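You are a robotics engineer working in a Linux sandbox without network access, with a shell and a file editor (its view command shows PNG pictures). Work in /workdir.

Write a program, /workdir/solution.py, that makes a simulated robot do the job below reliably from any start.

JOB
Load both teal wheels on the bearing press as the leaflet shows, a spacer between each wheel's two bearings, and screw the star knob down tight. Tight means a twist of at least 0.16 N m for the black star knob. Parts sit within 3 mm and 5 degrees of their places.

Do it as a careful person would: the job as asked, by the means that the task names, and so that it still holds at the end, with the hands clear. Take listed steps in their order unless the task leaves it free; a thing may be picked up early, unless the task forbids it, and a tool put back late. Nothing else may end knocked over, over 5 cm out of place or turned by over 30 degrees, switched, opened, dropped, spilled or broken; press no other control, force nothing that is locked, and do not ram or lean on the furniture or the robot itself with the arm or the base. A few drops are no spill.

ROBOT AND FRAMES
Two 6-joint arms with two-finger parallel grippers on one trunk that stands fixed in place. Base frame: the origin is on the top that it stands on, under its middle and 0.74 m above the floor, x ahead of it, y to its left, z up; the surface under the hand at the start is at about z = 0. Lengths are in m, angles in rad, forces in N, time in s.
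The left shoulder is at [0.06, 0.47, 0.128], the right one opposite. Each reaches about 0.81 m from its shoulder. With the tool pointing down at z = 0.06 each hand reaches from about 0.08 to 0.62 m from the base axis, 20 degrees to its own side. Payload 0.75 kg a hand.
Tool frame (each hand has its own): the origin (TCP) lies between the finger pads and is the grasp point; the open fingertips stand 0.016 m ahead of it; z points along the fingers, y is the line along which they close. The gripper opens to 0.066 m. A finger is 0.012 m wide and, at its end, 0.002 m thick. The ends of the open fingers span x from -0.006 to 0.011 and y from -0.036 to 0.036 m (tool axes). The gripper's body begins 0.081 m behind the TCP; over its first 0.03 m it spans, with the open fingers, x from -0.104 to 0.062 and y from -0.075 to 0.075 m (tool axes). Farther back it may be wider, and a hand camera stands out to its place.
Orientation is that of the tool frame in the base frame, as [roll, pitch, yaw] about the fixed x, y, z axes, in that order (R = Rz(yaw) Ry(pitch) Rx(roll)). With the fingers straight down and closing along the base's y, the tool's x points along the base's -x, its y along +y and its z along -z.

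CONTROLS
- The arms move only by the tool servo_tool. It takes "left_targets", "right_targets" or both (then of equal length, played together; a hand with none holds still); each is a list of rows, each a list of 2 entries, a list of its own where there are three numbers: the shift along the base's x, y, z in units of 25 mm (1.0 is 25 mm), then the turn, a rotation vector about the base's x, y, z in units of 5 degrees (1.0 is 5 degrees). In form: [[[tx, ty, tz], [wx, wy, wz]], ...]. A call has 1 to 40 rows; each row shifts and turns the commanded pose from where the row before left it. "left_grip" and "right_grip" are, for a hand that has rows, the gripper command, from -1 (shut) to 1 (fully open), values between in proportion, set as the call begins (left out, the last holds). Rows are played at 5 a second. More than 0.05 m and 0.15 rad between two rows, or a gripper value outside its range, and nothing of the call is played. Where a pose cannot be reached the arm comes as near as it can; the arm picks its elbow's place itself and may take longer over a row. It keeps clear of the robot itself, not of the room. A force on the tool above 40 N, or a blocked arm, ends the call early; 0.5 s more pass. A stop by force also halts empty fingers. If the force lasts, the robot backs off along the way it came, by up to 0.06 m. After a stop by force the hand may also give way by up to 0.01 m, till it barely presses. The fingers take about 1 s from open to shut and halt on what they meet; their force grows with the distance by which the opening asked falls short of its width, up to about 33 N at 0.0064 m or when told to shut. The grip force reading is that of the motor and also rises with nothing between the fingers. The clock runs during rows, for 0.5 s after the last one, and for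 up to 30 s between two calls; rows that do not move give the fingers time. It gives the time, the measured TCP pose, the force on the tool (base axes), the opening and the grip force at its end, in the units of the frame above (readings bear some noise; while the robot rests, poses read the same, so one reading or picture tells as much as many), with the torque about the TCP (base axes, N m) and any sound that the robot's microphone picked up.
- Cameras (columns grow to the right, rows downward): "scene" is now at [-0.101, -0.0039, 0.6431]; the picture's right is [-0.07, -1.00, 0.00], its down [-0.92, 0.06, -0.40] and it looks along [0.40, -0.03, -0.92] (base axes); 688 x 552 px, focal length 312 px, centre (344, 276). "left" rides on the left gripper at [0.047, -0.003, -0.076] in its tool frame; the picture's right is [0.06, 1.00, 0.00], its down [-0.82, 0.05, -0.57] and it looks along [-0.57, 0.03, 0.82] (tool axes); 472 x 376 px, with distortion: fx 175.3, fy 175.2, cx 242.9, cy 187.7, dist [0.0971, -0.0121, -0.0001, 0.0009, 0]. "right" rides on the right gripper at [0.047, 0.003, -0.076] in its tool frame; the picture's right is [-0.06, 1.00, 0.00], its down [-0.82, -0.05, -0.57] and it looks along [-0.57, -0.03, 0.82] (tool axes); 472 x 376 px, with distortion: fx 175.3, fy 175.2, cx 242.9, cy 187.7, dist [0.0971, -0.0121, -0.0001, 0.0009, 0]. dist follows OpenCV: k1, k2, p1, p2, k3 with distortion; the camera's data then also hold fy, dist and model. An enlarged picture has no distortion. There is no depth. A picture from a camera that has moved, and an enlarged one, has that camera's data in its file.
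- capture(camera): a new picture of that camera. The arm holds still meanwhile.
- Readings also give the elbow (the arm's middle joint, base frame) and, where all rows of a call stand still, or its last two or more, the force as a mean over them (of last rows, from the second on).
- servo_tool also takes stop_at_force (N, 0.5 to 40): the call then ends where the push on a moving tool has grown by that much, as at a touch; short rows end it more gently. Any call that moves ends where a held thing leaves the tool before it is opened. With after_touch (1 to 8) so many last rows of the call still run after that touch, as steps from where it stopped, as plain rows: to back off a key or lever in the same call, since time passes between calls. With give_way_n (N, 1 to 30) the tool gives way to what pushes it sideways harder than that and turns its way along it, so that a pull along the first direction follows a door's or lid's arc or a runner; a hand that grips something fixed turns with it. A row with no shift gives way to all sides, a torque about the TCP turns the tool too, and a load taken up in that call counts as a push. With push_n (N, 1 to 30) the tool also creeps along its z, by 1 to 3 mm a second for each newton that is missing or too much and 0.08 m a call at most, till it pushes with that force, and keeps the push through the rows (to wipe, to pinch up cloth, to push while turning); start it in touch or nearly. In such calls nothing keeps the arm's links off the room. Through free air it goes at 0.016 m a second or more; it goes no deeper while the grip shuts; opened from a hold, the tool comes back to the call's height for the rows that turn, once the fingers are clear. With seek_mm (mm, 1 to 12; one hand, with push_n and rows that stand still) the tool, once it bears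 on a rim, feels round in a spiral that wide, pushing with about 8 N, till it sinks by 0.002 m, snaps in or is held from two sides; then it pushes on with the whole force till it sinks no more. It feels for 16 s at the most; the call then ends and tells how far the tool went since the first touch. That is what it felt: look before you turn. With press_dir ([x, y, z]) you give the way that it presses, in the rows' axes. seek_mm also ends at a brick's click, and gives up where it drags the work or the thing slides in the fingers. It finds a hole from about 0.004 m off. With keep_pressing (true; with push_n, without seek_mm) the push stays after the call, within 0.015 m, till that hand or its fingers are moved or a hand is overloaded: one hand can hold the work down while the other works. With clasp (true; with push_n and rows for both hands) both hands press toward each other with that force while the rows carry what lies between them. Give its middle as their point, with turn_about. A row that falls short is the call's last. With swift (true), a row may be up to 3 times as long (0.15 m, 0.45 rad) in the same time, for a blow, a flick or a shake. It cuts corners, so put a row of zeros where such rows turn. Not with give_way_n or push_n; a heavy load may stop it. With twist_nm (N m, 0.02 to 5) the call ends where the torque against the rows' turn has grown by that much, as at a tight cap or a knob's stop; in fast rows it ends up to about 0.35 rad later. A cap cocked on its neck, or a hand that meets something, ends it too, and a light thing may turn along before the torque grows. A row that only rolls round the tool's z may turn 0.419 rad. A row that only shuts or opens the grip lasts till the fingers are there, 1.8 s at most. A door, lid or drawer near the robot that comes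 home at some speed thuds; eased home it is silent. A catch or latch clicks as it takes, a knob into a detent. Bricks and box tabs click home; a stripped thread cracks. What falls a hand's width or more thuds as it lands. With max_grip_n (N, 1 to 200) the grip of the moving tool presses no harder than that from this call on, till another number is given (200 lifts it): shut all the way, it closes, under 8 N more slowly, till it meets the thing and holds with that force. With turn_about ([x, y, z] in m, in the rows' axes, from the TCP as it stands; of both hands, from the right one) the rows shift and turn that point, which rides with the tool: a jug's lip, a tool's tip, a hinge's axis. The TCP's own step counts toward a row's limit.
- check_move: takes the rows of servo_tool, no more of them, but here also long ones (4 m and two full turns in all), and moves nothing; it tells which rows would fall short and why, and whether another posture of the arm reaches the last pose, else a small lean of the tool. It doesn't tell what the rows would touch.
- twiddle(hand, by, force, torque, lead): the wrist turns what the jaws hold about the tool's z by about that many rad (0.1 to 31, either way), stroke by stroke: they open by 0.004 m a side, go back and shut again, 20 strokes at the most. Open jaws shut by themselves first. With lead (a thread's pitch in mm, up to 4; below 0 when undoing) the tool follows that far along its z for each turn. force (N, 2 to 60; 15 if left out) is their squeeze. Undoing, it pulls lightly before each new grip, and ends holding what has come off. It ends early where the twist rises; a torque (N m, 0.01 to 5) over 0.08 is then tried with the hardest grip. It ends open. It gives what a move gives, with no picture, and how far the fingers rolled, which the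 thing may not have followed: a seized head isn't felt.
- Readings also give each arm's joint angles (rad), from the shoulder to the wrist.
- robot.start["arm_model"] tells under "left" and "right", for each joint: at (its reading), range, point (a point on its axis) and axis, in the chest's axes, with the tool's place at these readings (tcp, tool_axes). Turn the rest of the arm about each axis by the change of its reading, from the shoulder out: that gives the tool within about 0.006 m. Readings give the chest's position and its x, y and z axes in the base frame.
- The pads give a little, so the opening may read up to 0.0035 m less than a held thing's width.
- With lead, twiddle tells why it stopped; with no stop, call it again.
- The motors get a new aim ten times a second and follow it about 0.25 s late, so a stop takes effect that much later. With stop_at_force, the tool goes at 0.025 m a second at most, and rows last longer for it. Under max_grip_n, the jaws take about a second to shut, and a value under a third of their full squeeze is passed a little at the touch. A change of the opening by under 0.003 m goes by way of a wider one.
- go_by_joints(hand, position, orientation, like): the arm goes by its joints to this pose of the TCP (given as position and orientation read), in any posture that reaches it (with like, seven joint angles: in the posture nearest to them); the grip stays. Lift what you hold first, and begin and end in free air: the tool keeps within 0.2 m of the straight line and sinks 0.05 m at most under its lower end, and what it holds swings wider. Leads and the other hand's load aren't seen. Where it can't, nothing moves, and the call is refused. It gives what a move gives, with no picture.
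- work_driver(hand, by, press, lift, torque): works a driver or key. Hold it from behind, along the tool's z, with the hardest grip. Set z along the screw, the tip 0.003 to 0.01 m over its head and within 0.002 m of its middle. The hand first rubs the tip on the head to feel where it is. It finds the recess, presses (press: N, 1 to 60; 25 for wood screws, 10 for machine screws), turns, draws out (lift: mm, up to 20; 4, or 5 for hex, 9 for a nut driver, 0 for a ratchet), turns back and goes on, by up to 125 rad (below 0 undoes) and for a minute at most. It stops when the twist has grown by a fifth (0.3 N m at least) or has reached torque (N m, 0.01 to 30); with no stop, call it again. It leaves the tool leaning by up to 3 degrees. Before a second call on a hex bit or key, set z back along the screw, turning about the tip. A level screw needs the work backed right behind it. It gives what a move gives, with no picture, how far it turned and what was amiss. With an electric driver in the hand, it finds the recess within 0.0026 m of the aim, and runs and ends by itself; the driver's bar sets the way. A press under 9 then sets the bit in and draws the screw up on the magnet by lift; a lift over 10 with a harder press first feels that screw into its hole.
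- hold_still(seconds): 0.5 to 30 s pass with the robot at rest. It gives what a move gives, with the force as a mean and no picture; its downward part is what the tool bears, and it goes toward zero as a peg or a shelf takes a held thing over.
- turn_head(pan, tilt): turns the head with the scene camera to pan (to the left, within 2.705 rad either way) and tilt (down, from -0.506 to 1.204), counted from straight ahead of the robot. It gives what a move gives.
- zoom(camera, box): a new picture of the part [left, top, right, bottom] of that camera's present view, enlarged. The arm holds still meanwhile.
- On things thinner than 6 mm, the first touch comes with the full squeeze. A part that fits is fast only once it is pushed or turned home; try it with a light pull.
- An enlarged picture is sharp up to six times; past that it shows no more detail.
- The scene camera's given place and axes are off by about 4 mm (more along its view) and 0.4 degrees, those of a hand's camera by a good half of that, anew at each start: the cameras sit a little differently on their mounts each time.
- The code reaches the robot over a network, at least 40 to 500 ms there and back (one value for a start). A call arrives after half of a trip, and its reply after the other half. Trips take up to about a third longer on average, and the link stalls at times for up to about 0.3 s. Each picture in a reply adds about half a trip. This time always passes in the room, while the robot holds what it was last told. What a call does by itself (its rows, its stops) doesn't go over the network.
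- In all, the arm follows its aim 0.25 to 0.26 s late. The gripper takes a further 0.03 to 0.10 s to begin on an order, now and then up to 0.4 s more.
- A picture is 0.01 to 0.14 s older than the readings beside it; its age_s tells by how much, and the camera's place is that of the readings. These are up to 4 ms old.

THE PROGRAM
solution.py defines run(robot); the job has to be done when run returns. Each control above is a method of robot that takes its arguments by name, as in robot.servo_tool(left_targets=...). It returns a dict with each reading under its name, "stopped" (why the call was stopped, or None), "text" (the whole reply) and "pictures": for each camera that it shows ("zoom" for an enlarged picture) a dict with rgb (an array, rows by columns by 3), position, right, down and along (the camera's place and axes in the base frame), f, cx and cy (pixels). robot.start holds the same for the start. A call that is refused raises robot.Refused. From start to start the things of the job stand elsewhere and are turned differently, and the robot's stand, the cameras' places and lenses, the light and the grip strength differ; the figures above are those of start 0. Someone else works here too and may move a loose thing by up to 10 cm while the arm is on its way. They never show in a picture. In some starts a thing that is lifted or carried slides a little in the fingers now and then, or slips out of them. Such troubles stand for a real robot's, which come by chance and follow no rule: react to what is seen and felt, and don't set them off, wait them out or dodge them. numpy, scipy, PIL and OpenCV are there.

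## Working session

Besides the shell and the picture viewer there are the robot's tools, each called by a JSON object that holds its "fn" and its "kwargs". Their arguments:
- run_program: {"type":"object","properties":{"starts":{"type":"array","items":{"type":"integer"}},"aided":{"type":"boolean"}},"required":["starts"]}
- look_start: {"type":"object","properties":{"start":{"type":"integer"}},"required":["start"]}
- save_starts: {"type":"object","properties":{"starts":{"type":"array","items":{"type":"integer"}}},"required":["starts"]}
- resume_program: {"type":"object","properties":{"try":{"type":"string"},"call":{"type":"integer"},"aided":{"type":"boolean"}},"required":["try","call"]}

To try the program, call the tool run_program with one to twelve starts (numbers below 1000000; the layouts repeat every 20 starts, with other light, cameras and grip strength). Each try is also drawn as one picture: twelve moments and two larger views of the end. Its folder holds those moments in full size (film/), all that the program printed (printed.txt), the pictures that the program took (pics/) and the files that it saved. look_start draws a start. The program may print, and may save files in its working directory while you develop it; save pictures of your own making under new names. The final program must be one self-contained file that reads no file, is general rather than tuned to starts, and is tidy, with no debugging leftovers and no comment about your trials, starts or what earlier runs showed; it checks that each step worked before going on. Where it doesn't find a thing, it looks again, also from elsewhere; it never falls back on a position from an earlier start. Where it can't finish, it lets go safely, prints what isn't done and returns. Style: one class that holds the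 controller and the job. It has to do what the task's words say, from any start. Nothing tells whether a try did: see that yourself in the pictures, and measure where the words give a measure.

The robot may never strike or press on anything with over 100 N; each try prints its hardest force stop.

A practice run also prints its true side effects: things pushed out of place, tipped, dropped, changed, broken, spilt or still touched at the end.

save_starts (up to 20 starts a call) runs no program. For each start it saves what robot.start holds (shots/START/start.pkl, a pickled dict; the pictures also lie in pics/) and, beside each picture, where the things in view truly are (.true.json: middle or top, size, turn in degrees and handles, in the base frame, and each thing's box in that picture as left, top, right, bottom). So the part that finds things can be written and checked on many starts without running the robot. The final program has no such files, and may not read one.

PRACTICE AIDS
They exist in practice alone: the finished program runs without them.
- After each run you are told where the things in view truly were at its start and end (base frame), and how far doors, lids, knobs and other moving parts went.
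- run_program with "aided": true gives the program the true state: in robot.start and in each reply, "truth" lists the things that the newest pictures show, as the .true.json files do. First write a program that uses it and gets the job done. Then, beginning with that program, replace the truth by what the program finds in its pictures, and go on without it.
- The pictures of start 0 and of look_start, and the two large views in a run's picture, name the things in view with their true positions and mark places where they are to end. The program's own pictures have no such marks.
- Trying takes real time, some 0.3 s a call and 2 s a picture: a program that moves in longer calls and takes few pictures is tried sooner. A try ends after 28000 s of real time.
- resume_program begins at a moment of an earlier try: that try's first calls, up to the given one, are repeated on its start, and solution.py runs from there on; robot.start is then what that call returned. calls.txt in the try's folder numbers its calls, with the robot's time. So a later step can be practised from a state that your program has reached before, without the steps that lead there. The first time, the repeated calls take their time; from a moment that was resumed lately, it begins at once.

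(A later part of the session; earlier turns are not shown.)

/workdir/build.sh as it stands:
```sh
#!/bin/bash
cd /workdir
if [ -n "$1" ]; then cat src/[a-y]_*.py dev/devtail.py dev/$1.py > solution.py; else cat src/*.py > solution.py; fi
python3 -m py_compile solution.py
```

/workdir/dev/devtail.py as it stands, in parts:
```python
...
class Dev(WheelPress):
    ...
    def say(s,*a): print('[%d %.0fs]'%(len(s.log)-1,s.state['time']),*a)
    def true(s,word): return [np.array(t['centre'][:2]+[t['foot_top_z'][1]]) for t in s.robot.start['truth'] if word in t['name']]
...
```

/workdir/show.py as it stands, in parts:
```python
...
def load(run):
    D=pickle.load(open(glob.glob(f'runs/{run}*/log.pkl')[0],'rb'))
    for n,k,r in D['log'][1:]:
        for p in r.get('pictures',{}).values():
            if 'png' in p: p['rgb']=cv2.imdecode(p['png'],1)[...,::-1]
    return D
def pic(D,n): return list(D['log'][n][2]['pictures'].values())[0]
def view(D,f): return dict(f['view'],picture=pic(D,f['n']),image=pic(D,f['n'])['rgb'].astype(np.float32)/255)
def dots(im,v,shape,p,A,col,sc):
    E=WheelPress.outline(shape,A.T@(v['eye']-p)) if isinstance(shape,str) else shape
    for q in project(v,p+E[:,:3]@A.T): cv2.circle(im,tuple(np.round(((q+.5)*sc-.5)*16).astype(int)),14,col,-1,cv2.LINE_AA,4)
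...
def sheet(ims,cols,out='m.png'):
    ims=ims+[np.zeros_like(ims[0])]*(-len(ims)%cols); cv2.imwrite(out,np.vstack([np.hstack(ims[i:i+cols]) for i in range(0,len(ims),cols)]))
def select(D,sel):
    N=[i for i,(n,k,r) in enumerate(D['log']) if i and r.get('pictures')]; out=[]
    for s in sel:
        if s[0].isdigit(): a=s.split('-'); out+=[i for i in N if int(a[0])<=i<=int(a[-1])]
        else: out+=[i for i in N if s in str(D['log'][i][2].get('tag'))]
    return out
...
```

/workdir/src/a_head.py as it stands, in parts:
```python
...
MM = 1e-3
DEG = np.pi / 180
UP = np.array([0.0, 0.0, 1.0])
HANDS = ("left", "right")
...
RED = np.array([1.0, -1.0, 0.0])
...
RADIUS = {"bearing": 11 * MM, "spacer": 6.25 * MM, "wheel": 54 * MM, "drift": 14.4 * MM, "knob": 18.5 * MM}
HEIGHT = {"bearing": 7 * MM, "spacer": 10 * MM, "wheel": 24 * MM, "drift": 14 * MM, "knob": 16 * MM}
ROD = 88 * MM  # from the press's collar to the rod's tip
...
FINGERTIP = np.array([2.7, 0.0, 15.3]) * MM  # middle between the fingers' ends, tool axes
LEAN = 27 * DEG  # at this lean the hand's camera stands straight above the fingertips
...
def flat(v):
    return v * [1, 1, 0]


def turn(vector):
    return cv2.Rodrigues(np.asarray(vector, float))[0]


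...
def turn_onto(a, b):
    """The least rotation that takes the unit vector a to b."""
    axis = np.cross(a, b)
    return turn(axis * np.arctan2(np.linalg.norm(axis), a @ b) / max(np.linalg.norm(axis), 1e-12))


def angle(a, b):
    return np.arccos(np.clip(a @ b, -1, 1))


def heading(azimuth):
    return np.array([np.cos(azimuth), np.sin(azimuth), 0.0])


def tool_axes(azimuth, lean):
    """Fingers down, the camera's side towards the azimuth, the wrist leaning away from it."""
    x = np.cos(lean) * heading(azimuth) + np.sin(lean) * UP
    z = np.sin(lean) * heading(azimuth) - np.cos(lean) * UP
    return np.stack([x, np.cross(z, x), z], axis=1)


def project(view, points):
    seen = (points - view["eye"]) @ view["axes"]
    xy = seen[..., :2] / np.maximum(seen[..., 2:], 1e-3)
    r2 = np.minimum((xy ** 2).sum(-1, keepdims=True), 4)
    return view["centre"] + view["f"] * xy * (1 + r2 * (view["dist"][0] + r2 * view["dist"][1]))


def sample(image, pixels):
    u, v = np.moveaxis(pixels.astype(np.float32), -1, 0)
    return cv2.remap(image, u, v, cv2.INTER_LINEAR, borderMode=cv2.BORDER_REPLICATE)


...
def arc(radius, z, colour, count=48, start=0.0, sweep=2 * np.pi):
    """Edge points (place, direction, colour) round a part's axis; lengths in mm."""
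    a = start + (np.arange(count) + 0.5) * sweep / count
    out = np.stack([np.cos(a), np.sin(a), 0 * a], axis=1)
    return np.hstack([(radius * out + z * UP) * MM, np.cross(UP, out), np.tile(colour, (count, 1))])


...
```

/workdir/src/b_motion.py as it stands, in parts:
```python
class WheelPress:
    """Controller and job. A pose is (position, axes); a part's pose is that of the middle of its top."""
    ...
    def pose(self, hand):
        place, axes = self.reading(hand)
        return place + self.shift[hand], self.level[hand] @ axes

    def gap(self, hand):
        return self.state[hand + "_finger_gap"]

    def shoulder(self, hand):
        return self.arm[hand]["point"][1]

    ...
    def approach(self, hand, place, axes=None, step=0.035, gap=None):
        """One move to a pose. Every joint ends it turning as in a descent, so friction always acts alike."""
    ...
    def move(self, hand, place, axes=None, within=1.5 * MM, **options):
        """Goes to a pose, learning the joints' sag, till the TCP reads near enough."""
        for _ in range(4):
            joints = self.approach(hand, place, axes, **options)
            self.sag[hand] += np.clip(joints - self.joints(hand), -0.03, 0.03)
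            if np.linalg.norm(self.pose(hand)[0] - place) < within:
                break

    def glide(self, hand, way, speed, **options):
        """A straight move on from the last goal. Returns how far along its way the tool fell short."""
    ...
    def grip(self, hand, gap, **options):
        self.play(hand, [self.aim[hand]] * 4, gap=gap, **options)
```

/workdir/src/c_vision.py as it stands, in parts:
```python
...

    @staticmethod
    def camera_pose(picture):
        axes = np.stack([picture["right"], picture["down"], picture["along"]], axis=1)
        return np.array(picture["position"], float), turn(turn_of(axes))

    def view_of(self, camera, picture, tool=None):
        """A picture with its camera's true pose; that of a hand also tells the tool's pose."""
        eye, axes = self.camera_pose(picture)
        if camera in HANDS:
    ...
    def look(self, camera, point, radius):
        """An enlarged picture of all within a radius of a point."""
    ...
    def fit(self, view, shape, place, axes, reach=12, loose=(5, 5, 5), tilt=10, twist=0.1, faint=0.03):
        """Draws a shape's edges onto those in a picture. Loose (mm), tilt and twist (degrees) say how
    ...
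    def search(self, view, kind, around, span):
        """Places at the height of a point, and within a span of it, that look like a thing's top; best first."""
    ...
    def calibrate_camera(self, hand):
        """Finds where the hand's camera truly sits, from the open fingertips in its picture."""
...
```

View /workdir/m.png

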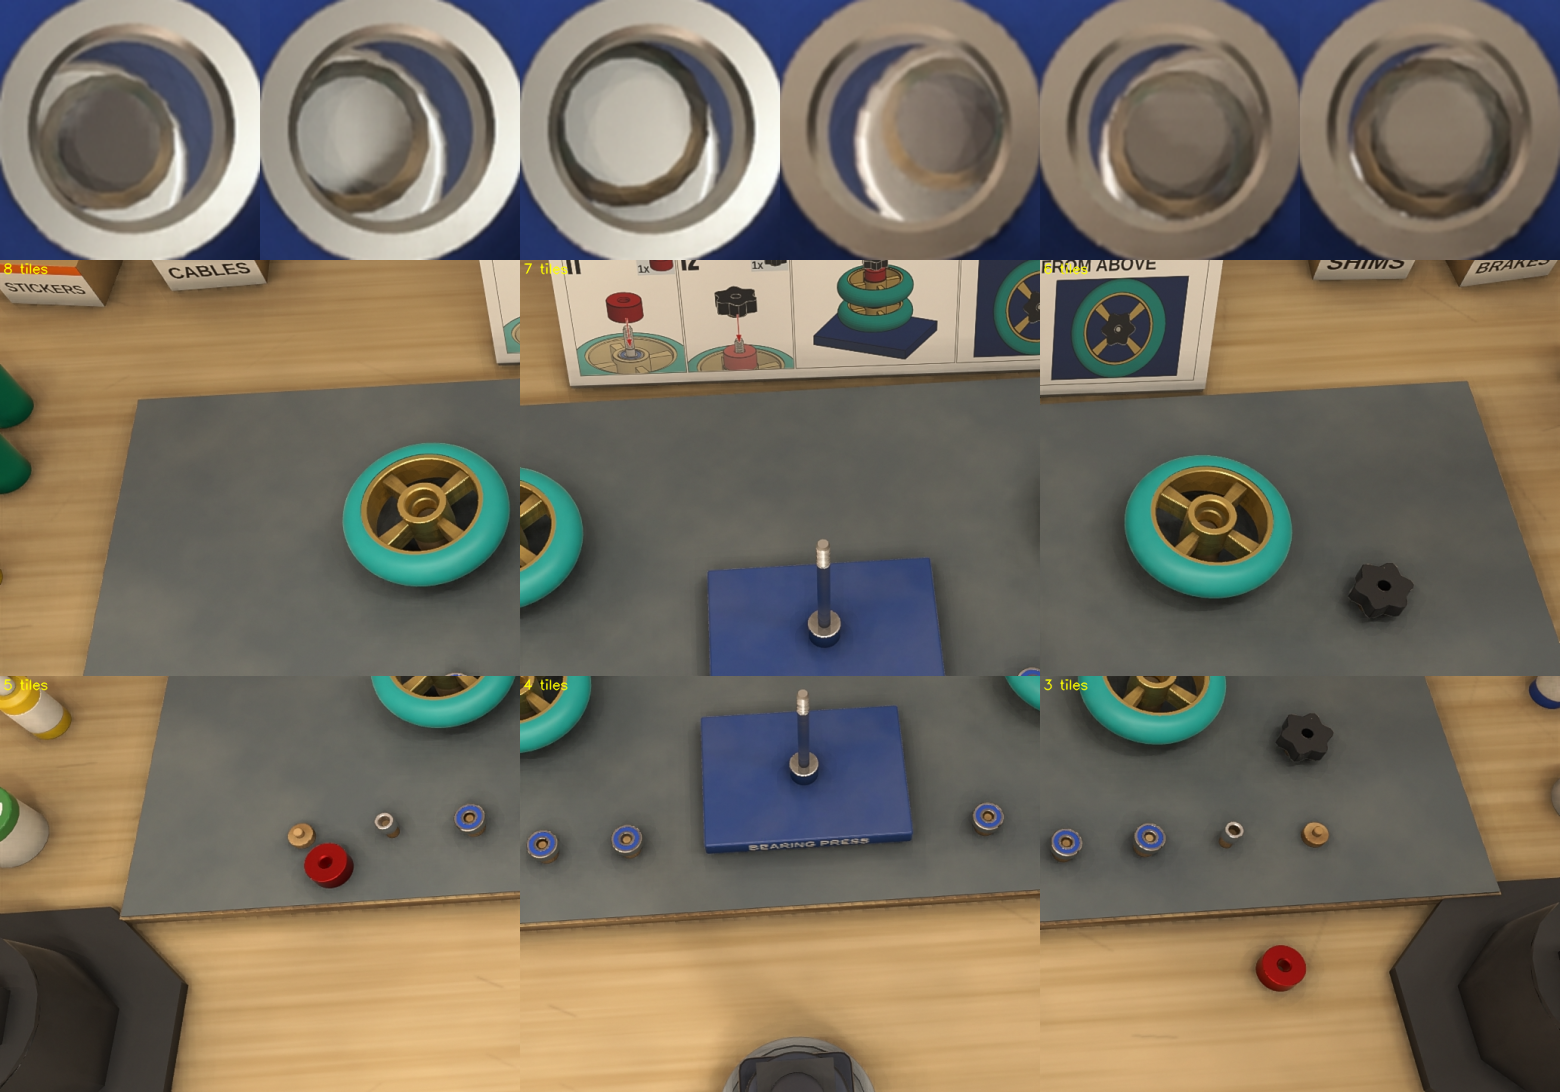

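```bash
cd /workdir; cat >> src/c_vision.py <<'EOF'
    def tip_in_hole(self, view, kind, part, guess, span=3 * MM):
        """The rod's tip as seen through a held part's hole, near a guess and at its height, and how clearly."""
        cell = 0.08 * MM
        half = int((span + 4.6 * MM) / cell)
        ticks = np.arange(-half, half + 1) * cell
        grid = guess + np.stack(np.meshgrid(ticks, ticks, [0.0], indexing="ij"), axis=-1)[:, :, 0]
        top = np.log(sample(view["image"], project(view, grid)) + 0.1)
        clear = np.ones(grid.shape[:2], bool)
        for depth in (0, HEIGHT[kind]):
            middle = part[0] - depth * part[1][:, 2]
            crossing = view["eye"] + (grid - view["eye"]) * (middle - view["eye"])[2] / (guess - view["eye"])[2]
            clear &= np.linalg.norm(crossing - middle, axis=-1) < BORE[kind] - 0.35 * MM
        gx, gy = (ndimage.gaussian_filter(top, (1.3, 1.3, 0), order=order) for order in ((1, 0, 0), (0, 1, 0)))
        xx, yy, xy = (gx * gx).sum(-1), (gy * gy).sum(-1), (gx * gy).sum(-1)
        edge = (xx - yy + 2j * xy) / (xx + yy + 0.012 ** 2) * clear
        n = int(4.6 * MM / cell)
        spoke = np.add.outer(np.arange(-n, n + 1), 1j * np.arange(-n, n + 1)) * cell
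        rings = sum(np.exp(-0.5 * ((np.abs(spoke) - r) / (0.1 * MM)) ** 2) for r in (3.1 * MM, 3.9 * MM))
        radial = rings * np.exp(2j * np.angle(spoke)) / rings.sum()
        score = sum(cv2.matchTemplate(part_of(edge).astype(np.float32), part_of(radial).astype(np.float32), cv2.TM_CCORR)
                    for part_of in (np.real, np.imag))
        i, j = np.unravel_index(score.argmax(), score.shape)
        self.dbg = top, clear, score
        return grid[i + n, j + n], score[i, j]

EOF
sed -i 's/^ROD = /BORE = {"bearing": 4.05 * MM, "spacer": 4.1 * MM, "wheel": 8 * MM, "drift": 4.4 * MM}\nROD = /' src/a_head.py
python3 - <<'EOF'
from show import *
D=load('012'); g=WheelPress.__new__(WheelPress); ims=[];ims2=[]
for n,dz in zip(select(D,['over']),(35,20,12)*2):
    f=[f for f in D['fits'] if f['n']==n][0]; v=view(D,f); p=f['out'][0]
    t,s=g.tip_in_hole(v,'bearing',(p,np.eye(3)),p-UP*dz*MM); print(n,(t-p)*1000,s,(v['eye']-p)*1000)
    u=project(v,p); im=np.ascontiguousarray(pic(D,n)['rgb'][...,::-1]); im=cv2.resize(im,None,fx=2,fy=2,interpolation=cv2.INTER_CUBIC)
    dots(im,v,np.vstack([arc(3.1,0,RED,16),arc(3.9,0,RED,16)]),t,np.eye(3),(0,255,0),2)
    ims.append(cv2.getRectSubPix(im,(260,260),tuple(map(float,u*2))))
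    ims2.append(cv2.resize(cv2.applyColorMap(np.clip(g.dbg[2]*400+50,0,255).astype(np.uint8),cv2.COLORMAP_JET),(260,260)))
sheet(ims+ims2,6)
EOF
```

```text
34 [  0.    -0.64 -35.  ] 0.64623535 [ 0.50280141  5.50612798 93.02482879]
36 [  0.64   0.64 -20.  ] 0.49330163 [ 0.90058009  4.95380859 93.05039989]
38 [  0.72   0.   -12.  ] 0.5887654 [ 0.42537566  5.12520204 93.02542831]
66 [  0.56   1.04 -35.  ] 0.42468157 [-1.01301035 -3.53194829 94.31875125]
71 [  0.     0.64 -20.  ] 0.54813683 [-0.96687228 -4.14844559 94.31790208]
73 [ -0.16   0.16 -12.  ] 0.521052 [-1.41707883 -4.16213661 94.3022351 ]
```

View /workdir/m.png

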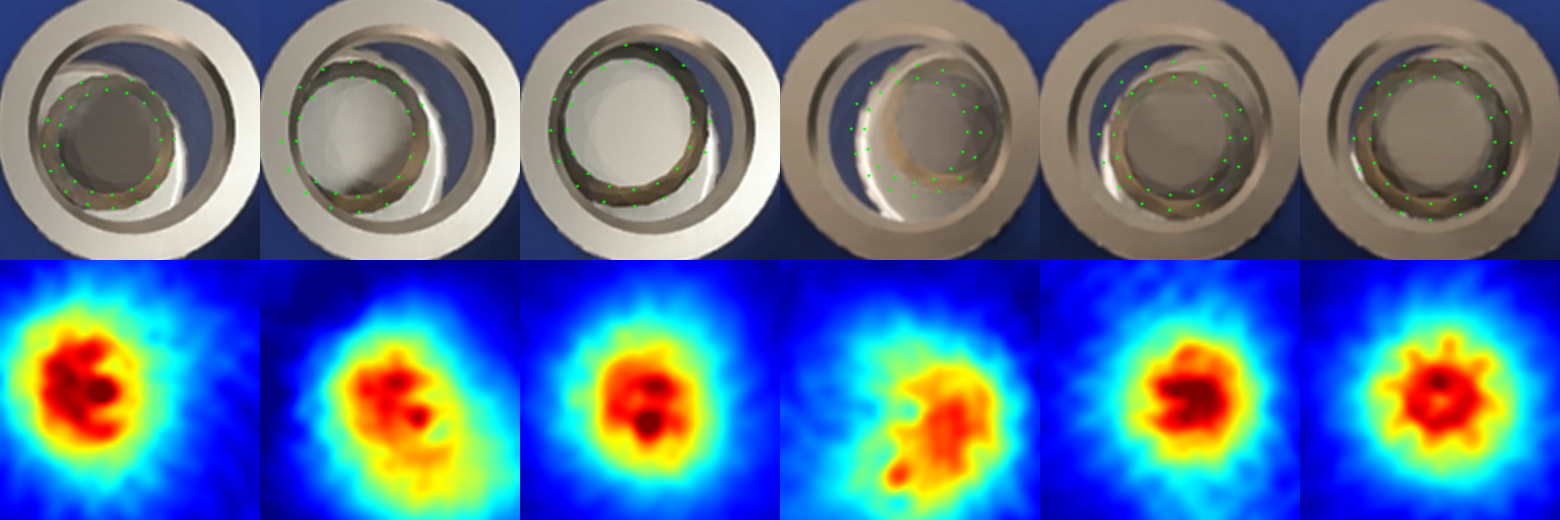

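```bash
cd /workdir; python3 - <<'EOF'
s=open('src/c_vision.py').read()
s=s[:s.index("    def tip_in_hole")]+'''    def find_tip(self, view, guess, span, hole=None):
        """The rod's tip within a span of a guess and at its height, and how clearly it shows.
        With hole (kind, pose of a held part), only what shows through that part's bore counts."""
        cell, pad = 0.08 * MM, 60
        half = int(span / cell) + pad
        ticks = np.arange(-half, half + 1) * cell
        grid = guess + np.stack(np.meshgrid(ticks, ticks, [0.0], indexing="ij"), axis=-1)[:, :, 0]
        top = np.log(sample(view["image"], project(view, grid)) + 0.15)
        clear = np.ones(grid.shape[:2], np.float32)
        sight = view["eye"] - guess
        if hole:
            kind, (place, axes) = hole
            for middle in (place, place - HEIGHT[kind] * axes[:, 2]):
                crossing = grid + (view["eye"] - grid) * (middle - guess)[2] / sight[2]
                clear *= np.linalg.norm(crossing - middle, axis=-1) < BORE[kind] - 0.35 * MM
        gx, gy = (ndimage.gaussian_filter(top, (1.2, 1.2, 0), order=order) for order in ((1, 0, 0), (0, 1, 0)))
        score = 0
        for a in np.arange(40) * np.pi / 20:
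            across, along = np.cos(a) * gx + np.sin(a) * gy, np.cos(a) * gy - np.sin(a) * gx
            skew = 1.5 * np.abs(along).max(-1)
            # The cone below the flat end is darker, in some colour, than both that end and what lies behind.
            for radius, depth, step in ((3.1 * MM, 0, -across), (3.9 * MM, 2 * MM, across)):
                edge = np.maximum(step.max(-1), 0.5 * np.abs(step).max(-1))
                edge = np.tanh(np.maximum(edge - skew, 0) / 0.03) * clear
                spot = radius * heading(a) * (1 - depth / sight[2]) + sight * depth / sight[2]
                i, j = np.clip(pad + np.round(spot[:2] / cell).astype(int), 0, 2 * pad)
                score = score + edge[i:i + len(ticks) - 2 * pad, j:j + len(ticks) - 2 * pad] / 80
        i, j = np.unravel_index(score.argmax(), score.shape)
        self.dbg = top, clear, score
        return grid[i + pad, j + pad], score[i, j]

'''
open('src/c_vision.py','w').write(s)
EOF
cat > t6.py <<'EOF'
from show import *
import time
D=load('012'); g=WheelPress.__new__(WheelPress); ims=[];ims2=[]
for n,dz in zip(select(D,['over'])+[29,61],(35,20,12)*2+(0,0)):
    t0=time.time()
    if dz:
        f=[f for f in D['fits'] if f['n']==n][0]; v=view(D,f); p=f['out'][0]
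        t,s=g.find_tip(v,p-UP*dz*MM,3*MM,('bearing',(p,np.eye(3))))
    else:
        f=[f for f in D['fits'] if f['n']==n-1][0]; v=view(D,f); q=pic(D,n); v.update(image=q['rgb'].astype(np.float32)/255,f=q['f'],centre=np.array([q['cx'],q['cy']])-.5)
        p=f['out'][0]+UP*ROD; t,s=g.find_tip(v,p,7*MM)
    print(n,(t-p)*1000,s,time.time()-t0)
    u=project(v,t); im=np.ascontiguousarray(pic(D,n)['rgb'][...,::-1]); im=cv2.resize(im,None,fx=2,fy=2,interpolation=cv2.INTER_CUBIC)
    dots(im,v,np.vstack([arc(3.1,0,RED,16),arc(3.9,-2,RED,16)]),t,np.eye(3),(0,255,0),2)
    ims.append(cv2.getRectSubPix(im,(200,200),tuple(map(float,u*2))))
    ims2.append(cv2.resize(cv2.applyColorMap(np.clip(g.dbg[2]*500,0,255).astype(np.uint8),cv2.COLORMAP_JET),(200,200)))
sheet(ims+ims2,8)
EOF
python3 t6.py
```

```text
34 [  0.08  -0.72 -35.  ] 0.5067090292408484 0.8658046722412109
36 [  0.64   0.56 -20.  ] 0.4626756617906042 0.7257416248321533
38 [  0.72  -0.08 -12.  ] 0.6901077247921213 0.592022180557251
66 [  2.    -0.24 -35.  ] 0.2921647095079692 0.6331076622009277
71 [  0.     0.16 -20.  ] 0.45080164280697427 0.597968578338623
73 [  0.08   0.32 -12.  ] 0.5006592556491613 0.5787210464477539
29 [1.2 0.  0. ] 0.7679940946256159 1.3771376609802246
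61 [-0.48  0.24  0.  ] 0.7615829528234452 1.4760005474090576
```

View /workdir/m.png

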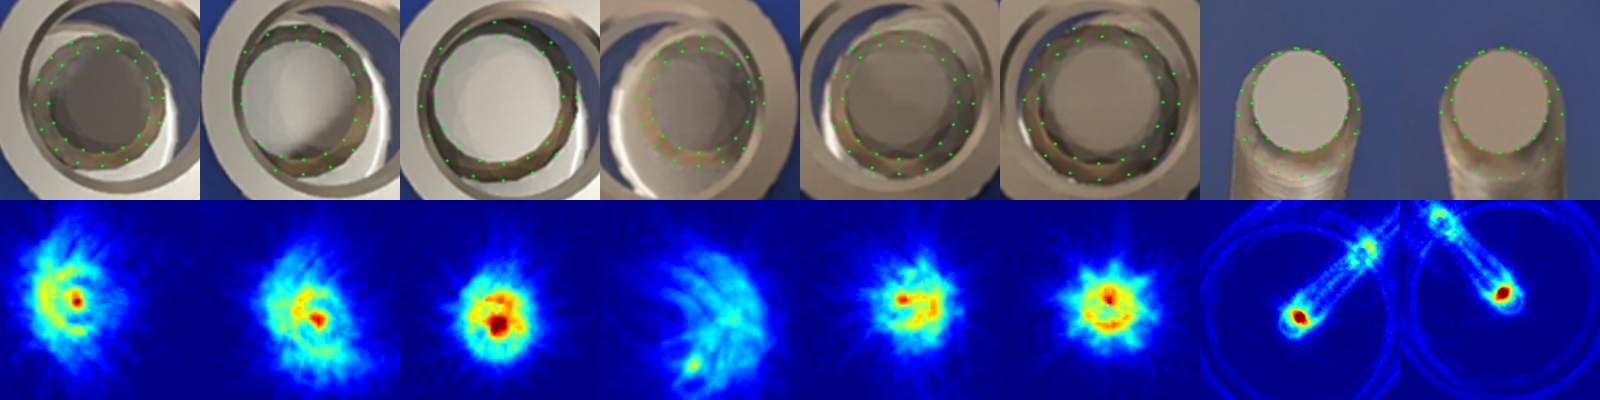

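```bash
cd /workdir; python3 - <<'EOF'
s=open('src/c_vision.py').read()
s=s.replace("cell, pad = 0.08 * MM, 60","cell, pad = 0.1 * MM, 50")
s=s.replace("top = np.log(sample(view[\"image\"], project(view, grid)) + 0.15)","top = np.log(sample(view[\"image\"], project(view, grid)) + 0.15).transpose(2, 0, 1).copy()")
s=s.replace("(1.2, 1.2, 0), order=order) for order in ((1, 0, 0), (0, 1, 0)))","(0, 1, 1), order=order) for order in ((0, 1, 0), (0, 0, 1)))")
s=s.replace("across, along = np.cos(a) * gx + np.sin(a) * gy, np.cos(a) * gy - np.sin(a) * gx","x, y = heading(a)[:2].astype(np.float32)\n            across, along = x * gx + y * gy, x * gy - y * gx")
s=s.replace("np.abs(along).max(-1)","np.abs(along).max(0)").replace("np.maximum(step.max(-1), 0.5 * np.abs(step).max(-1))","np.maximum(step.max(0), -0.5 * step.min(0))").replace("/ 0.03) * clear","/ 0.036) * clear")
s+='''    @staticmethod
    def spoke_azimuth(view, place):
        a = np.arange(120) * np.pi / 60
        ring = np.stack([np.cos(a), np.sin(a), 0 * a], axis=1) * np.array([23, 26, 29])[:, None, None] * MM
        gold = (sample(view["image"], project(view, place - 5.5 * MM * UP + ring)) @ [1, 0.5, -1]).mean(0)
        return np.angle(gold @ np.exp(4j * a)) / 4

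'''
open('src/c_vision.py','w').write(s)
EOF
python3 t6.py
cat > dev/x2.py <<'EOF'
DEPTH={'bearing':6*MM,'spacer':7*MM,'wheel':9*MM,'drift':9*MM}
def park(g,h):
    s=1 if h=='left' else -1
    g.move(h,np.r_[g.goal[h][0][:2],max(.2,g.goal[h][0][2])],within=.03)
    g.move(h,np.array([.33,.44*s,.24]),tool_axes(0.6*s,LEAN),within=.03)
def held(g,h,kind,H):
    P,Rr=g.pose(h); v=g.look(h,P+Rr@H,{'wheel':.044,'drift':.018}.get(kind,.015)); P,Rr=v['tool']
    p,A,sh=g.fit(v,kind,P+Rr@H,np.eye(3),reach=25,tilt=3)
    return Rr.T@(p-P),p,A,sh,v
def pick(g,h,kind,b,first=False):
    s=1 if h=='left' else -1
    out=b-g.shoulder(h); az=np.arctan2(out[1],out[0])+0.5*s
    R=tool_axes(az,LEAN); up=R.T@UP; G=FINGERTIP+up*DEPTH[kind]
    g.move(h,b-R@G+[0,0,.15]-heading(az)*.055,R,within=.04,gap=.066)
    g.move(h,b-R@G+[0,0,.06]-heading(az)*.055,R,within=.004)
    g.tag='cal'
    if first: g.say(h,'cal',g.calibrate_camera(h))
    g.tag='far'
    v=g.look(h,b,.03+RADIUS[kind]); c=g.search(v,kind,b,.025)
    p,A,sh=g.fit(v,kind,c[0][0],np.eye(3),loose=(10,10,10)); g.say('far',kind,c[0][1],(p-b)*1000,A[:2,2]/DEG,sh)
    if kind=='wheel':
        sp=g.spoke_azimuth(v,p); az+=np.angle(np.exp(4j*(sp+np.pi/4-az)))/4; R=tool_axes(az,LEAN); g.say('spokes',sp/DEG,az/DEG)
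    g.level[h]=turn_onto(A[:,2],UP)@g.level[h]
    p=v['tool'][0]+turn_onto(A[:,2],UP)@(p-v['tool'][0])
    g.shift[h]+=b-p; g.goal[h]=g.pose(h); p=b
    g.move(h,p-R@G+[0,0,.022],R,gap=.039 if kind=='wheel' else 2*RADIUS[kind]+.012)
    g.tag='near'
    v=g.look(h,p,RADIUS[kind]*.8+.009); p,A,sh=g.fit(v,kind,p,np.eye(3),reach=30,tilt=1); g.say('near',(p-b)*1000,sh)
    g.move(h,p-R@G,R,within=.001)
    g.grip(h,0); g.tag='held'
    g.glide(h,UP*.045,.03); H,p,A,sh,v=held(g,h,kind,G); g.say('held',(H-G)*1000,A[:2,2]/DEG,sh,g.gap(h))
    g.move(h,np.r_[g.goal[h][0][:2],.2],within=.03)
    return H
def trials(g,h,kind,H,tip,T,seat):
    s=1 if h=='left' else -1
    out=tip-g.shoulder(h); az=np.arctan2(out[1],out[0])+0.5*s; R=tool_axes(az,LEAN); ht=HEIGHT[kind]
    g.move(h,tip-R@H+[0,0,ht+.022]-heading(az)*(.025 if kind=='wheel' else RADIUS[kind]+.016),R,within=.002)
    g.tag='side'
    v=g.look(h,tip,.02); t,sc=g.find_tip(v,tip,.011); g.say('side',(t-tip)*1000,sc)
    g.tag='over'
    def over(t):
        H2,p,A,sh,v=held(g,h,kind,H)
        if kind=='wheel': v=g.look(h,p,.015)
        t2,sc=g.find_tip(v,t,.003,(kind,(p,np.eye(3)))); g.say('  over: tip-part',(t2-p)*1000,'%.2f'%sc,'tip',(t2-tip)*1000,'H',(H2-H)*1000,A[:2,2]/DEG,'%.2f'%sh); return t2,p,H2
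    base=t-R@H+[0,0,ht+.009]; g.move(h,base,R,within=.0008)
    for i in range(2):
        t,p,H=over(t); base=base+flat(t-p); g.approach(h,base,R)
    ex,ey=heading(az),heading(az+np.pi/2)
    for dx,dy,tx,ty in T:
        g.say('TRIAL',dx,dy,tx,ty); g.tag='t%s %s %s %s'%(dx,dy,tx,ty)
        Q=turn((ex*tx+ey*ty)*DEG); piv=base+R@H-UP*ht
        g.move(h,piv+Q@(base-piv)+(ex*dx+ey*dy)*MM,Q@R,within=.0005)
        t2,p,H2=over(t); f0=np.array(g.state[h+'_wrist_force']); p0=g.pose(h)[0]
        sh=g.glide(h,-UP*.021,.008); g.say('  short %.1f'%(sh*1000),'moved',(g.pose(h)[0]-p0)*1000,'force',f0,np.array(g.state[h+'_wrist_force']))
        H3,p,A,_,v=held(g,h,kind,H); g.say('  H',(H3-H2)*1000,A[:2,2]/DEG)
        if (dx,dy,tx,ty)!=T[-1]: g.glide(h,UP*.036,.02)
    left=(p[2]-ht-seat)-.008
    while left>.002:
        d=min(left,.025); left-=d
        sh=g.glide(h,-UP*d,.015); g.say('  down short %.1f'%(sh*1000),(g.pose(h)[0]-g.goal[h][0])*1000,np.array(g.state[h+'_wrist_force']))
    g.tag='low'; held(g,h,kind,H)
    g.grip(h,.039 if kind=='wheel' else 2*RADIUS[kind]+.012); held(g,h,kind,H)
    g.glide(h,UP*(.19-g.goal[h][0][2]),.06)
    g.tag='after'; g.move(h,g.goal[h][0]-heading(az)*.06,within=.02); g.look(h,tip-UP*.07,.06)
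def experiment(g):
    for h in HANDS: park(g,h)
    tip=g.true('bearing press')[0]
    b=sorted(g.true('sealed'),key=lambda p:-p[1])
    H=pick(g,'left','bearing',b[1],True)
    trials(g,'left','bearing',H,tip,[(0,0,0,0),(1,0,0,0),(0,1.5,0,0),(-2,0,0,0),(0,0,3,0),(0,0,0,3),(0,0,-6,0),(0,0,0,0.01)],.041); park(g,'left')
    H=pick(g,'right','spacer',sorted(g.true('spacer'),key=lambda p:p[1])[0],True)
    trials(g,'right','spacer',H,tip,[(0,0,0,0),(1,0,0,0),(0,1.5,0,0),(0,0,3,0),(0,0,0,4),(0,0,0,0.01)],.048); park(g,'right')
    H=pick(g,'left','wheel',sorted(g.true('stunt wheel'),key=lambda p:-p[1])[0])
    trials(g,'left','wheel',H,tip,[(0,0,0,0)],.041-.008); park(g,'left')
    g.look('scene',tip-UP*.06,.07)
EOF
./build.sh x2
```

```text
34 [  0.1  -0.7 -35. ] 0.48248953 0.06561517715454102
36 [  0.6   0.5 -20. ] 0.47131392 0.058756113052368164
38 [  0.7  -0.1 -12. ] 0.68732405 0.053005218505859375
66 [  2.   -0.2 -35. ] 0.2982659 0.054553985595703125
71 [  0.    0.1 -20. ] 0.44180882 0.05366373062133789
73 [  0.    0.3 -12. ] 0.50225854 0.055782318115234375
29 [1.2 0.  0. ] 0.77738434 0.11756110191345215
61 [-0.5  0.2  0. ] 0.7790924 0.11461710929870605
```

{"fn": "run_program", "kwargs": {"starts": [0], "aided": true}}

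```text
start 0: the program ran to its end; ended at 327 s after 182 calls; force stops 3, the hardest at 49 N; side effects: wp wheel is still touched; picture: runs/013_start0/film.png
truly, at the start (base frame, m): bearing press middle [0.251, -0.02, 0.071], turned -90.0 degrees; blue sealed bearing middle [0.206, 0.11, 0.026], turned -90.0 degrees; bearing spacer middle [0.206, 0.23, 0.027], turned -90.0 degrees; teal stunt wheel middle [0.331, 0.19, 0.042], turned -90.0 degrees; blue sealed bearing middle [0.206, 0.17, 0.026], turned -90.0 degrees; red press drift middle [0.179, 0.271, 0.019], turned -61.0 degrees; blue sealed bearing middle [0.206, -0.15, 0.026], turned -90.0 degrees; bearing spacer middle [0.206, -0.27, 0.027], turned -90.0 degrees; teal stunt wheel middle [0.331, -0.23, 0.042], turned -90.0 degrees; blue sealed bearing middle [0.206, -0.21, 0.026], turned -90.0 degrees; red press drift middle [0.108, -0.29, 0.007], turned 45.0 degrees; black star knob middle [0.281, -0.34, 0.026], turned -90.0 degrees; wheel press kit board middle [0.311, -0.02, 0.018], turned -90.0 degrees; wheel press leaflet middle [0.582, -0.056, 0.133], turned -91.0 degrees; threadlock dropper middle [0.326, -0.56, 0.039], turned 90.0 degrees; purple stunt peg middle [0.416, -0.56, 0.025], turned 90.0 degrees
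truly, at the end (base frame, m): bearing press middle [0.251, -0.02, 0.071], turned -90.0 degrees; blue sealed bearing middle [0.251, -0.019, 0.046], turned -88.0 degrees; bearing spacer middle [0.206, 0.23, 0.027], turned -90.0 degrees; teal stunt wheel middle [0.331, 0.19, 0.042], turned -90.0 degrees; blue sealed bearing middle [0.206, 0.17, 0.026], turned -90.0 degrees; red press drift middle [0.179, 0.271, 0.019], turned -61.0 degrees; blue sealed bearing middle [0.206, -0.15, 0.026], turned -90.0 degrees; bearing spacer middle [0.24, 0.095, 0.018], turned 110.0 degrees; teal stunt wheel middle [0.331, -0.23, 0.042], turned -90.0 degrees; blue sealed bearing middle [0.206, -0.21, 0.026], turned -90.0 degrees; red press drift middle [0.108, -0.29, 0.007], turned 45.0 degrees; black star knob middle [0.281, -0.34, 0.026], turned -90.0 degrees; wheel press kit board middle [0.311, -0.02, 0.018], turned -90.0 degrees; threadlock dropper middle [0.326, -0.56, 0.039], turned 90.0 degrees; grease pot middle [0.226, -0.555, 0.023], turned -100.0 degrees; purple stunt peg middle [0.416, -0.56, 0.025], turned 90.0 degrees
raise RuntimeError("the arm was stopped on its way")
RuntimeError: the arm was stopped on its way
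```

```bash
cd /workdir; grep -v '^ *$' runs/013_start0/printed.txt | cut -c1-170 | grep -v '^  File\|^    ' | head -120
```

```text
[7 23s] left cal True
[8 23s] far bearing 0.95029205 [ 5.1  12.82 -1.86] [ 1.32 -1.64] 1.0
[10 26s] near [-0.72 -1.27 -0.09] 1.0
[15 34s] held [ 1.69 -0.06 -0.85] [0.16 0.96] 0.8928571428571429 0.0208
[18 39s] side [-2.7 -1.3  0. ] 0.7400516
[23 47s]   over: tip-part [  0.91  -0.58 -15.95] 0.45 tip [-2.8 -1.5  0. ] H [ 0.07  0.01 -0.04] [1.31 0.88] 0.86
[25 49s]   over: tip-part [  0.51   1.08 -15.9 ] 0.41 tip [-2.7 -1.5  0. ] H [-0.03 -0.    0.03] [1.02 0.9 ] 0.88
[26 51s] TRIAL 0 0 0 0
[31 59s]   over: tip-part [ -0.54  -0.7  -14.98] 0.50 tip [-2.6 -1.4  0. ] H [-0.01  0.    0.02] [1.26 0.97] 0.87
[32 63s]   short 1.6 moved [ -0.4  -0.6 -19.4] force [-0.1 -1.8  3.9] [ 1.3 -0.6  3.3]
[33 63s]   H [-0.02  0.02 -0.  ] [-0.23  1.28]
[34 66s] TRIAL 1 0 0 0
[37 69s]   over: tip-part [ -1.77   0.24 -15.92] 0.38 tip [-2.7 -1.4  0. ] H [ 0.01  0.   -0.  ] [1.51 0.94] 0.87
[38 73s]   short 0.8 moved [ -1.6   0.2 -20.2] force [ 0.8 -1.2  4.7] [ 0.2 -0.3  3.6]
[39 73s]   H [-0.05  0.02  0.05] [-0.38  1.01]
[40 76s] TRIAL 0 1.5 0 0
[45 84s]   over: tip-part [ -0.03  -0.25 -18.04] 0.25 tip [-0.1 -0.3  0. ] H [ 0.02  0.01 -0.01] [1.36 0.87] 0.87
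[46 88s]   short -2.0 moved [ -1.9  -1.2 -23. ] force [ 0.3 -1.6  3.2] [-0.4 -1.6  3.1]
[47 88s]   H [-0.05  0.01  0.04] [-0.03  1.26]
[48 91s] TRIAL -2 0 0 0
[53 99s]   over: tip-part [  1.63  -1.57 -14.28] 0.33 tip [-2.8 -1.3  0. ] H [-0.02  0.01  0.03] [1.25 1.02] 0.87
[54 103s]   short 6.0 moved [  1.7  -1.  -15. ] force [0.  2.1 0.8] [ 1.6 -2.8  3.9]
[55 103s]   H [ 0.01  0.02 -0.02] [0.43 0.97]
[56 106s] TRIAL 0 0 3 0
[59 110s]   over: tip-part [ -0.41  -0.16 -15.88] 0.54 tip [-2.7 -1.3  0. ] H [-0.06  0.02  0.11] [-1.62 -0.37] 0.92
[60 114s]   short -1.3 moved [ -0.2  -0.2 -22.3] force [ 0.5 -1.7  2.5] [-0.2 -2.1  3.3]
[61 114s]   H [-0.02 -0.    0.03] [-2.39 -0.02]
[62 117s] TRIAL 0 0 0 3
[66 122s]   over: tip-part [ -1.92  -0.59 -15.5 ] 0.36 tip [-3.4 -1.7  0. ] H [-0.08  0.01  0.04] [0.59 2.06] 0.92
[67 126s]   short 0.2 moved [ -1.2  -0.7 -20.8] force [-0.1  1.6  1.4] [ 0.6 -0.9  3.5]
[68 126s]   H [ 0.02  0.01 -0.05] [-0.08  1.39]
[69 129s] TRIAL 0 0 -6 0
[74 137s]   over: tip-part [ -0.55  -1.97 -16.01] 0.36 tip [-2.3 -2.4  0. ] H [ 0.02  0.06 -0.06] [2.3  2.68] 0.95
[75 141s]   short -0.5 moved [ -0.8  -1.  -21.5] force [ 0.9 -1.4  2.5] [ 0.5 -1.7  3.6]
[76 141s]   H [ 0.02  0.01 -0.07] [1.17 3.28]
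[77 144s] TRIAL 0 0 0 0.01
[82 152s]   over: tip-part [ -0.23  -0.3  -13.86] 0.62 tip [-2.7 -1.5  0. ] H [-0.02  0.02  0.05] [1.08 0.87] 0.89
[83 156s]   short 3.7 moved [ -0.1   0.2 -17.3] force [-0.5  2.3  0.9] [-0.2 -2.   4.1]
[84 156s]   H [ 0.    0.01 -0.02] [-0.08  1.14]
[85 158s]   down short 0.3 [-0.32 -0.18  1.93] [ 1.6 -0.9  3.5]
[86 161s]   down short 0.2 [0.08 0.02 2.13] [ 0.1 -1.1  4.4]
[87 163s]   down short 0.7 [0.28 0.12 2.81] [ 1.2 -2.6  3.6]
[98 184s] right cal True
[99 184s] far spacer 0.643805 [-6.07  7.19  3.65] [-6.   -2.13] 0.9047619047619048
[102 188s] near [2.7  0.03 3.31] 0.6666666666666666
[108 198s] held [ 0.73 -0.18  3.31] [1.12 1.04] 0.5952380952380952 0.0119
[111 204s] side [4.2 0.4 0. ] 0.68112636
[115 210s]   over: tip-part [  0.44   0.52 -20.15] 0.33 tip [ 4.8 -0.5  0. ] H [ 0.74  0.04 -1.23] [0.13 0.2 ] 0.48
[117 212s]   over: tip-part [  0.     0.54 -21.3 ] 0.38 tip [5.3 0.6 0. ] H [ 0.02  0.01 -0.04] [-0.    0.49] 0.46
[118 214s] TRIAL 0 0 0 0
[123 222s]   over: tip-part [  0.8   -0.51 -20.06] 0.27 tip [5.1 0.6 0. ] H [ 0.01 -0.02 -0.04] [0.11 0.15] 0.46
[124 226s]   short 15.6 moved [ 0.   3.9 -5.4] force [-0.1  0.6  1.7] [-1.7 -0.7 16.9]
[125 226s]   H [-0.66 -0.1   0.73] [ 0.26 -0.4 ]
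[126 229s] TRIAL 1 0 0 0
[131 236s]   over: tip-part [ -0.13  -1.22 -22.6 ] 0.30 tip [5.7 0.  0. ] H [ 0.16 -0.01 -0.72] [-0.63 -0.09] 0.38
[132 240s]   short 0.3 moved [  1.2  -0.4 -20.7] force [ 0.  -0.4  2.3] [ 1.  -0.6  3.7]
[133 240s]   H [ 0.37  0.18 -1.17] [-0.34  0.08]
[134 243s] TRIAL 0 1.5 0 0
[139 251s]   over: tip-part [  0.24  -0.69 -21.05] 0.22 tip [5.1 0.7 0. ] H [ 0.14 -0.   -0.65] [ 0.12 -0.22] 0.36
[140 255s]   short 15.2 moved [-0.8  3.3 -5.8] force [-0.1  0.   3.8] [-1.2 -1.4 17.3]
[141 255s]   H [-0.89 -0.12  1.02] [-0.2  -0.41]
[142 258s] TRIAL 0 0 3 0
[147 265s]   over: tip-part [ -0.14   1.28 -20.28] 0.17 tip [3.6 1.1 0. ] H [ 0.01 -0.13 -0.59] [ 0.38 -0.02] 0.45
[148 269s]   short 15.6 moved [ 2.1  4.8 -5.4] force [ 0.2 -0.3  2.7] [-1.4 -2.1 19.6]
[149 269s]   H [ 0.25  0.05 -1.01] [-3.17 -0.41]
[150 273s] TRIAL 0 0 0 4
[155 280s]   over: tip-part [ -1.65  -0.57 -21.69] 0.21 tip [ 2.9 -0.1  0. ] H [ 0.2   0.03 -1.39] [-0.17  0.19] 0.39
[156 284s]   short 14.7 moved [ 2.6  4.9 -6.3] force [ 0.  -0.3  2.7] [-0.6 -0.8 15.6]
[157 284s]   H [-0.9  -0.15  1.43] [ 0.12 -0.1 ]
[158 287s] TRIAL 0 0 0 0.01
[161 291s]   over: tip-part [  0.05  -0.2  -20.98] 0.28 tip [4.7 0.4 0. ] H [-0.14 -0.16 -0.51] [0.37 0.25] 0.44
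[162 295s]   short 14.3 moved [ 1.   2.5 -6.7] force [0.8 0.4 2.8] [-1.5 -5.8 16.1]
[163 295s]   H [ 0.07  0.02 -0.11] [0.6  0.27]
  [164] STOP servo_tool stopped in row 8 (right hand): the force on the tool passed its limit at 49 N (the readings are from after the stop); the commanded pose is now th
[164 297s]   down short 24.2 [0. 0. 0.] [ 0.7 -4.   0.1]
[165 300s]   down short 24.8 [-0.5  0.  24.8] [-11.4 -19.   30.2]
  [166] STOP servo_tool stopped in row 3 (right hand): the force on the tool passed its limit at 48 N (the readings are from after the stop); the commanded pose is now th
[166 301s]   down short 25.0 [0. 0. 0.] [-0.4 -2.8 -1.3]
[167 302s]   down short 3.1 [0.2  0.1  3.07] [-0.4 -1.3  2.3]
[178 320s] far wheel 0.6255828 [-5.37 -1.7  -3.44] [0.75 0.51] 1.0
[178 320s] spokes -43.87935326599723 1.1206467340027646
[180 323s] near [-0.54 -0.56  0.46] 0.7708333333333334
  [182] STOP servo_tool stopped in row 6 (left hand): the force on the tool passed its limit at 40 N (the readings are from after the stop); the commanded pose is now the
Traceback (most recent call last):
RuntimeError: the arm was stopped on its way
Traceback (most recent call last):
RuntimeError: the arm was stopped on its way
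```

```bash
cd /workdir; grep STOP runs/013_start0/printed.txt | head -1; python3 show.py 013 5 320 99-125 133 141 157 163-182
```

```text
  [164] STOP servo_tool stopped in row 8 (right hand): the force on the tool passed its limit at 49 N (the readings are from after the stop); the commanded pose is now the measured one
```

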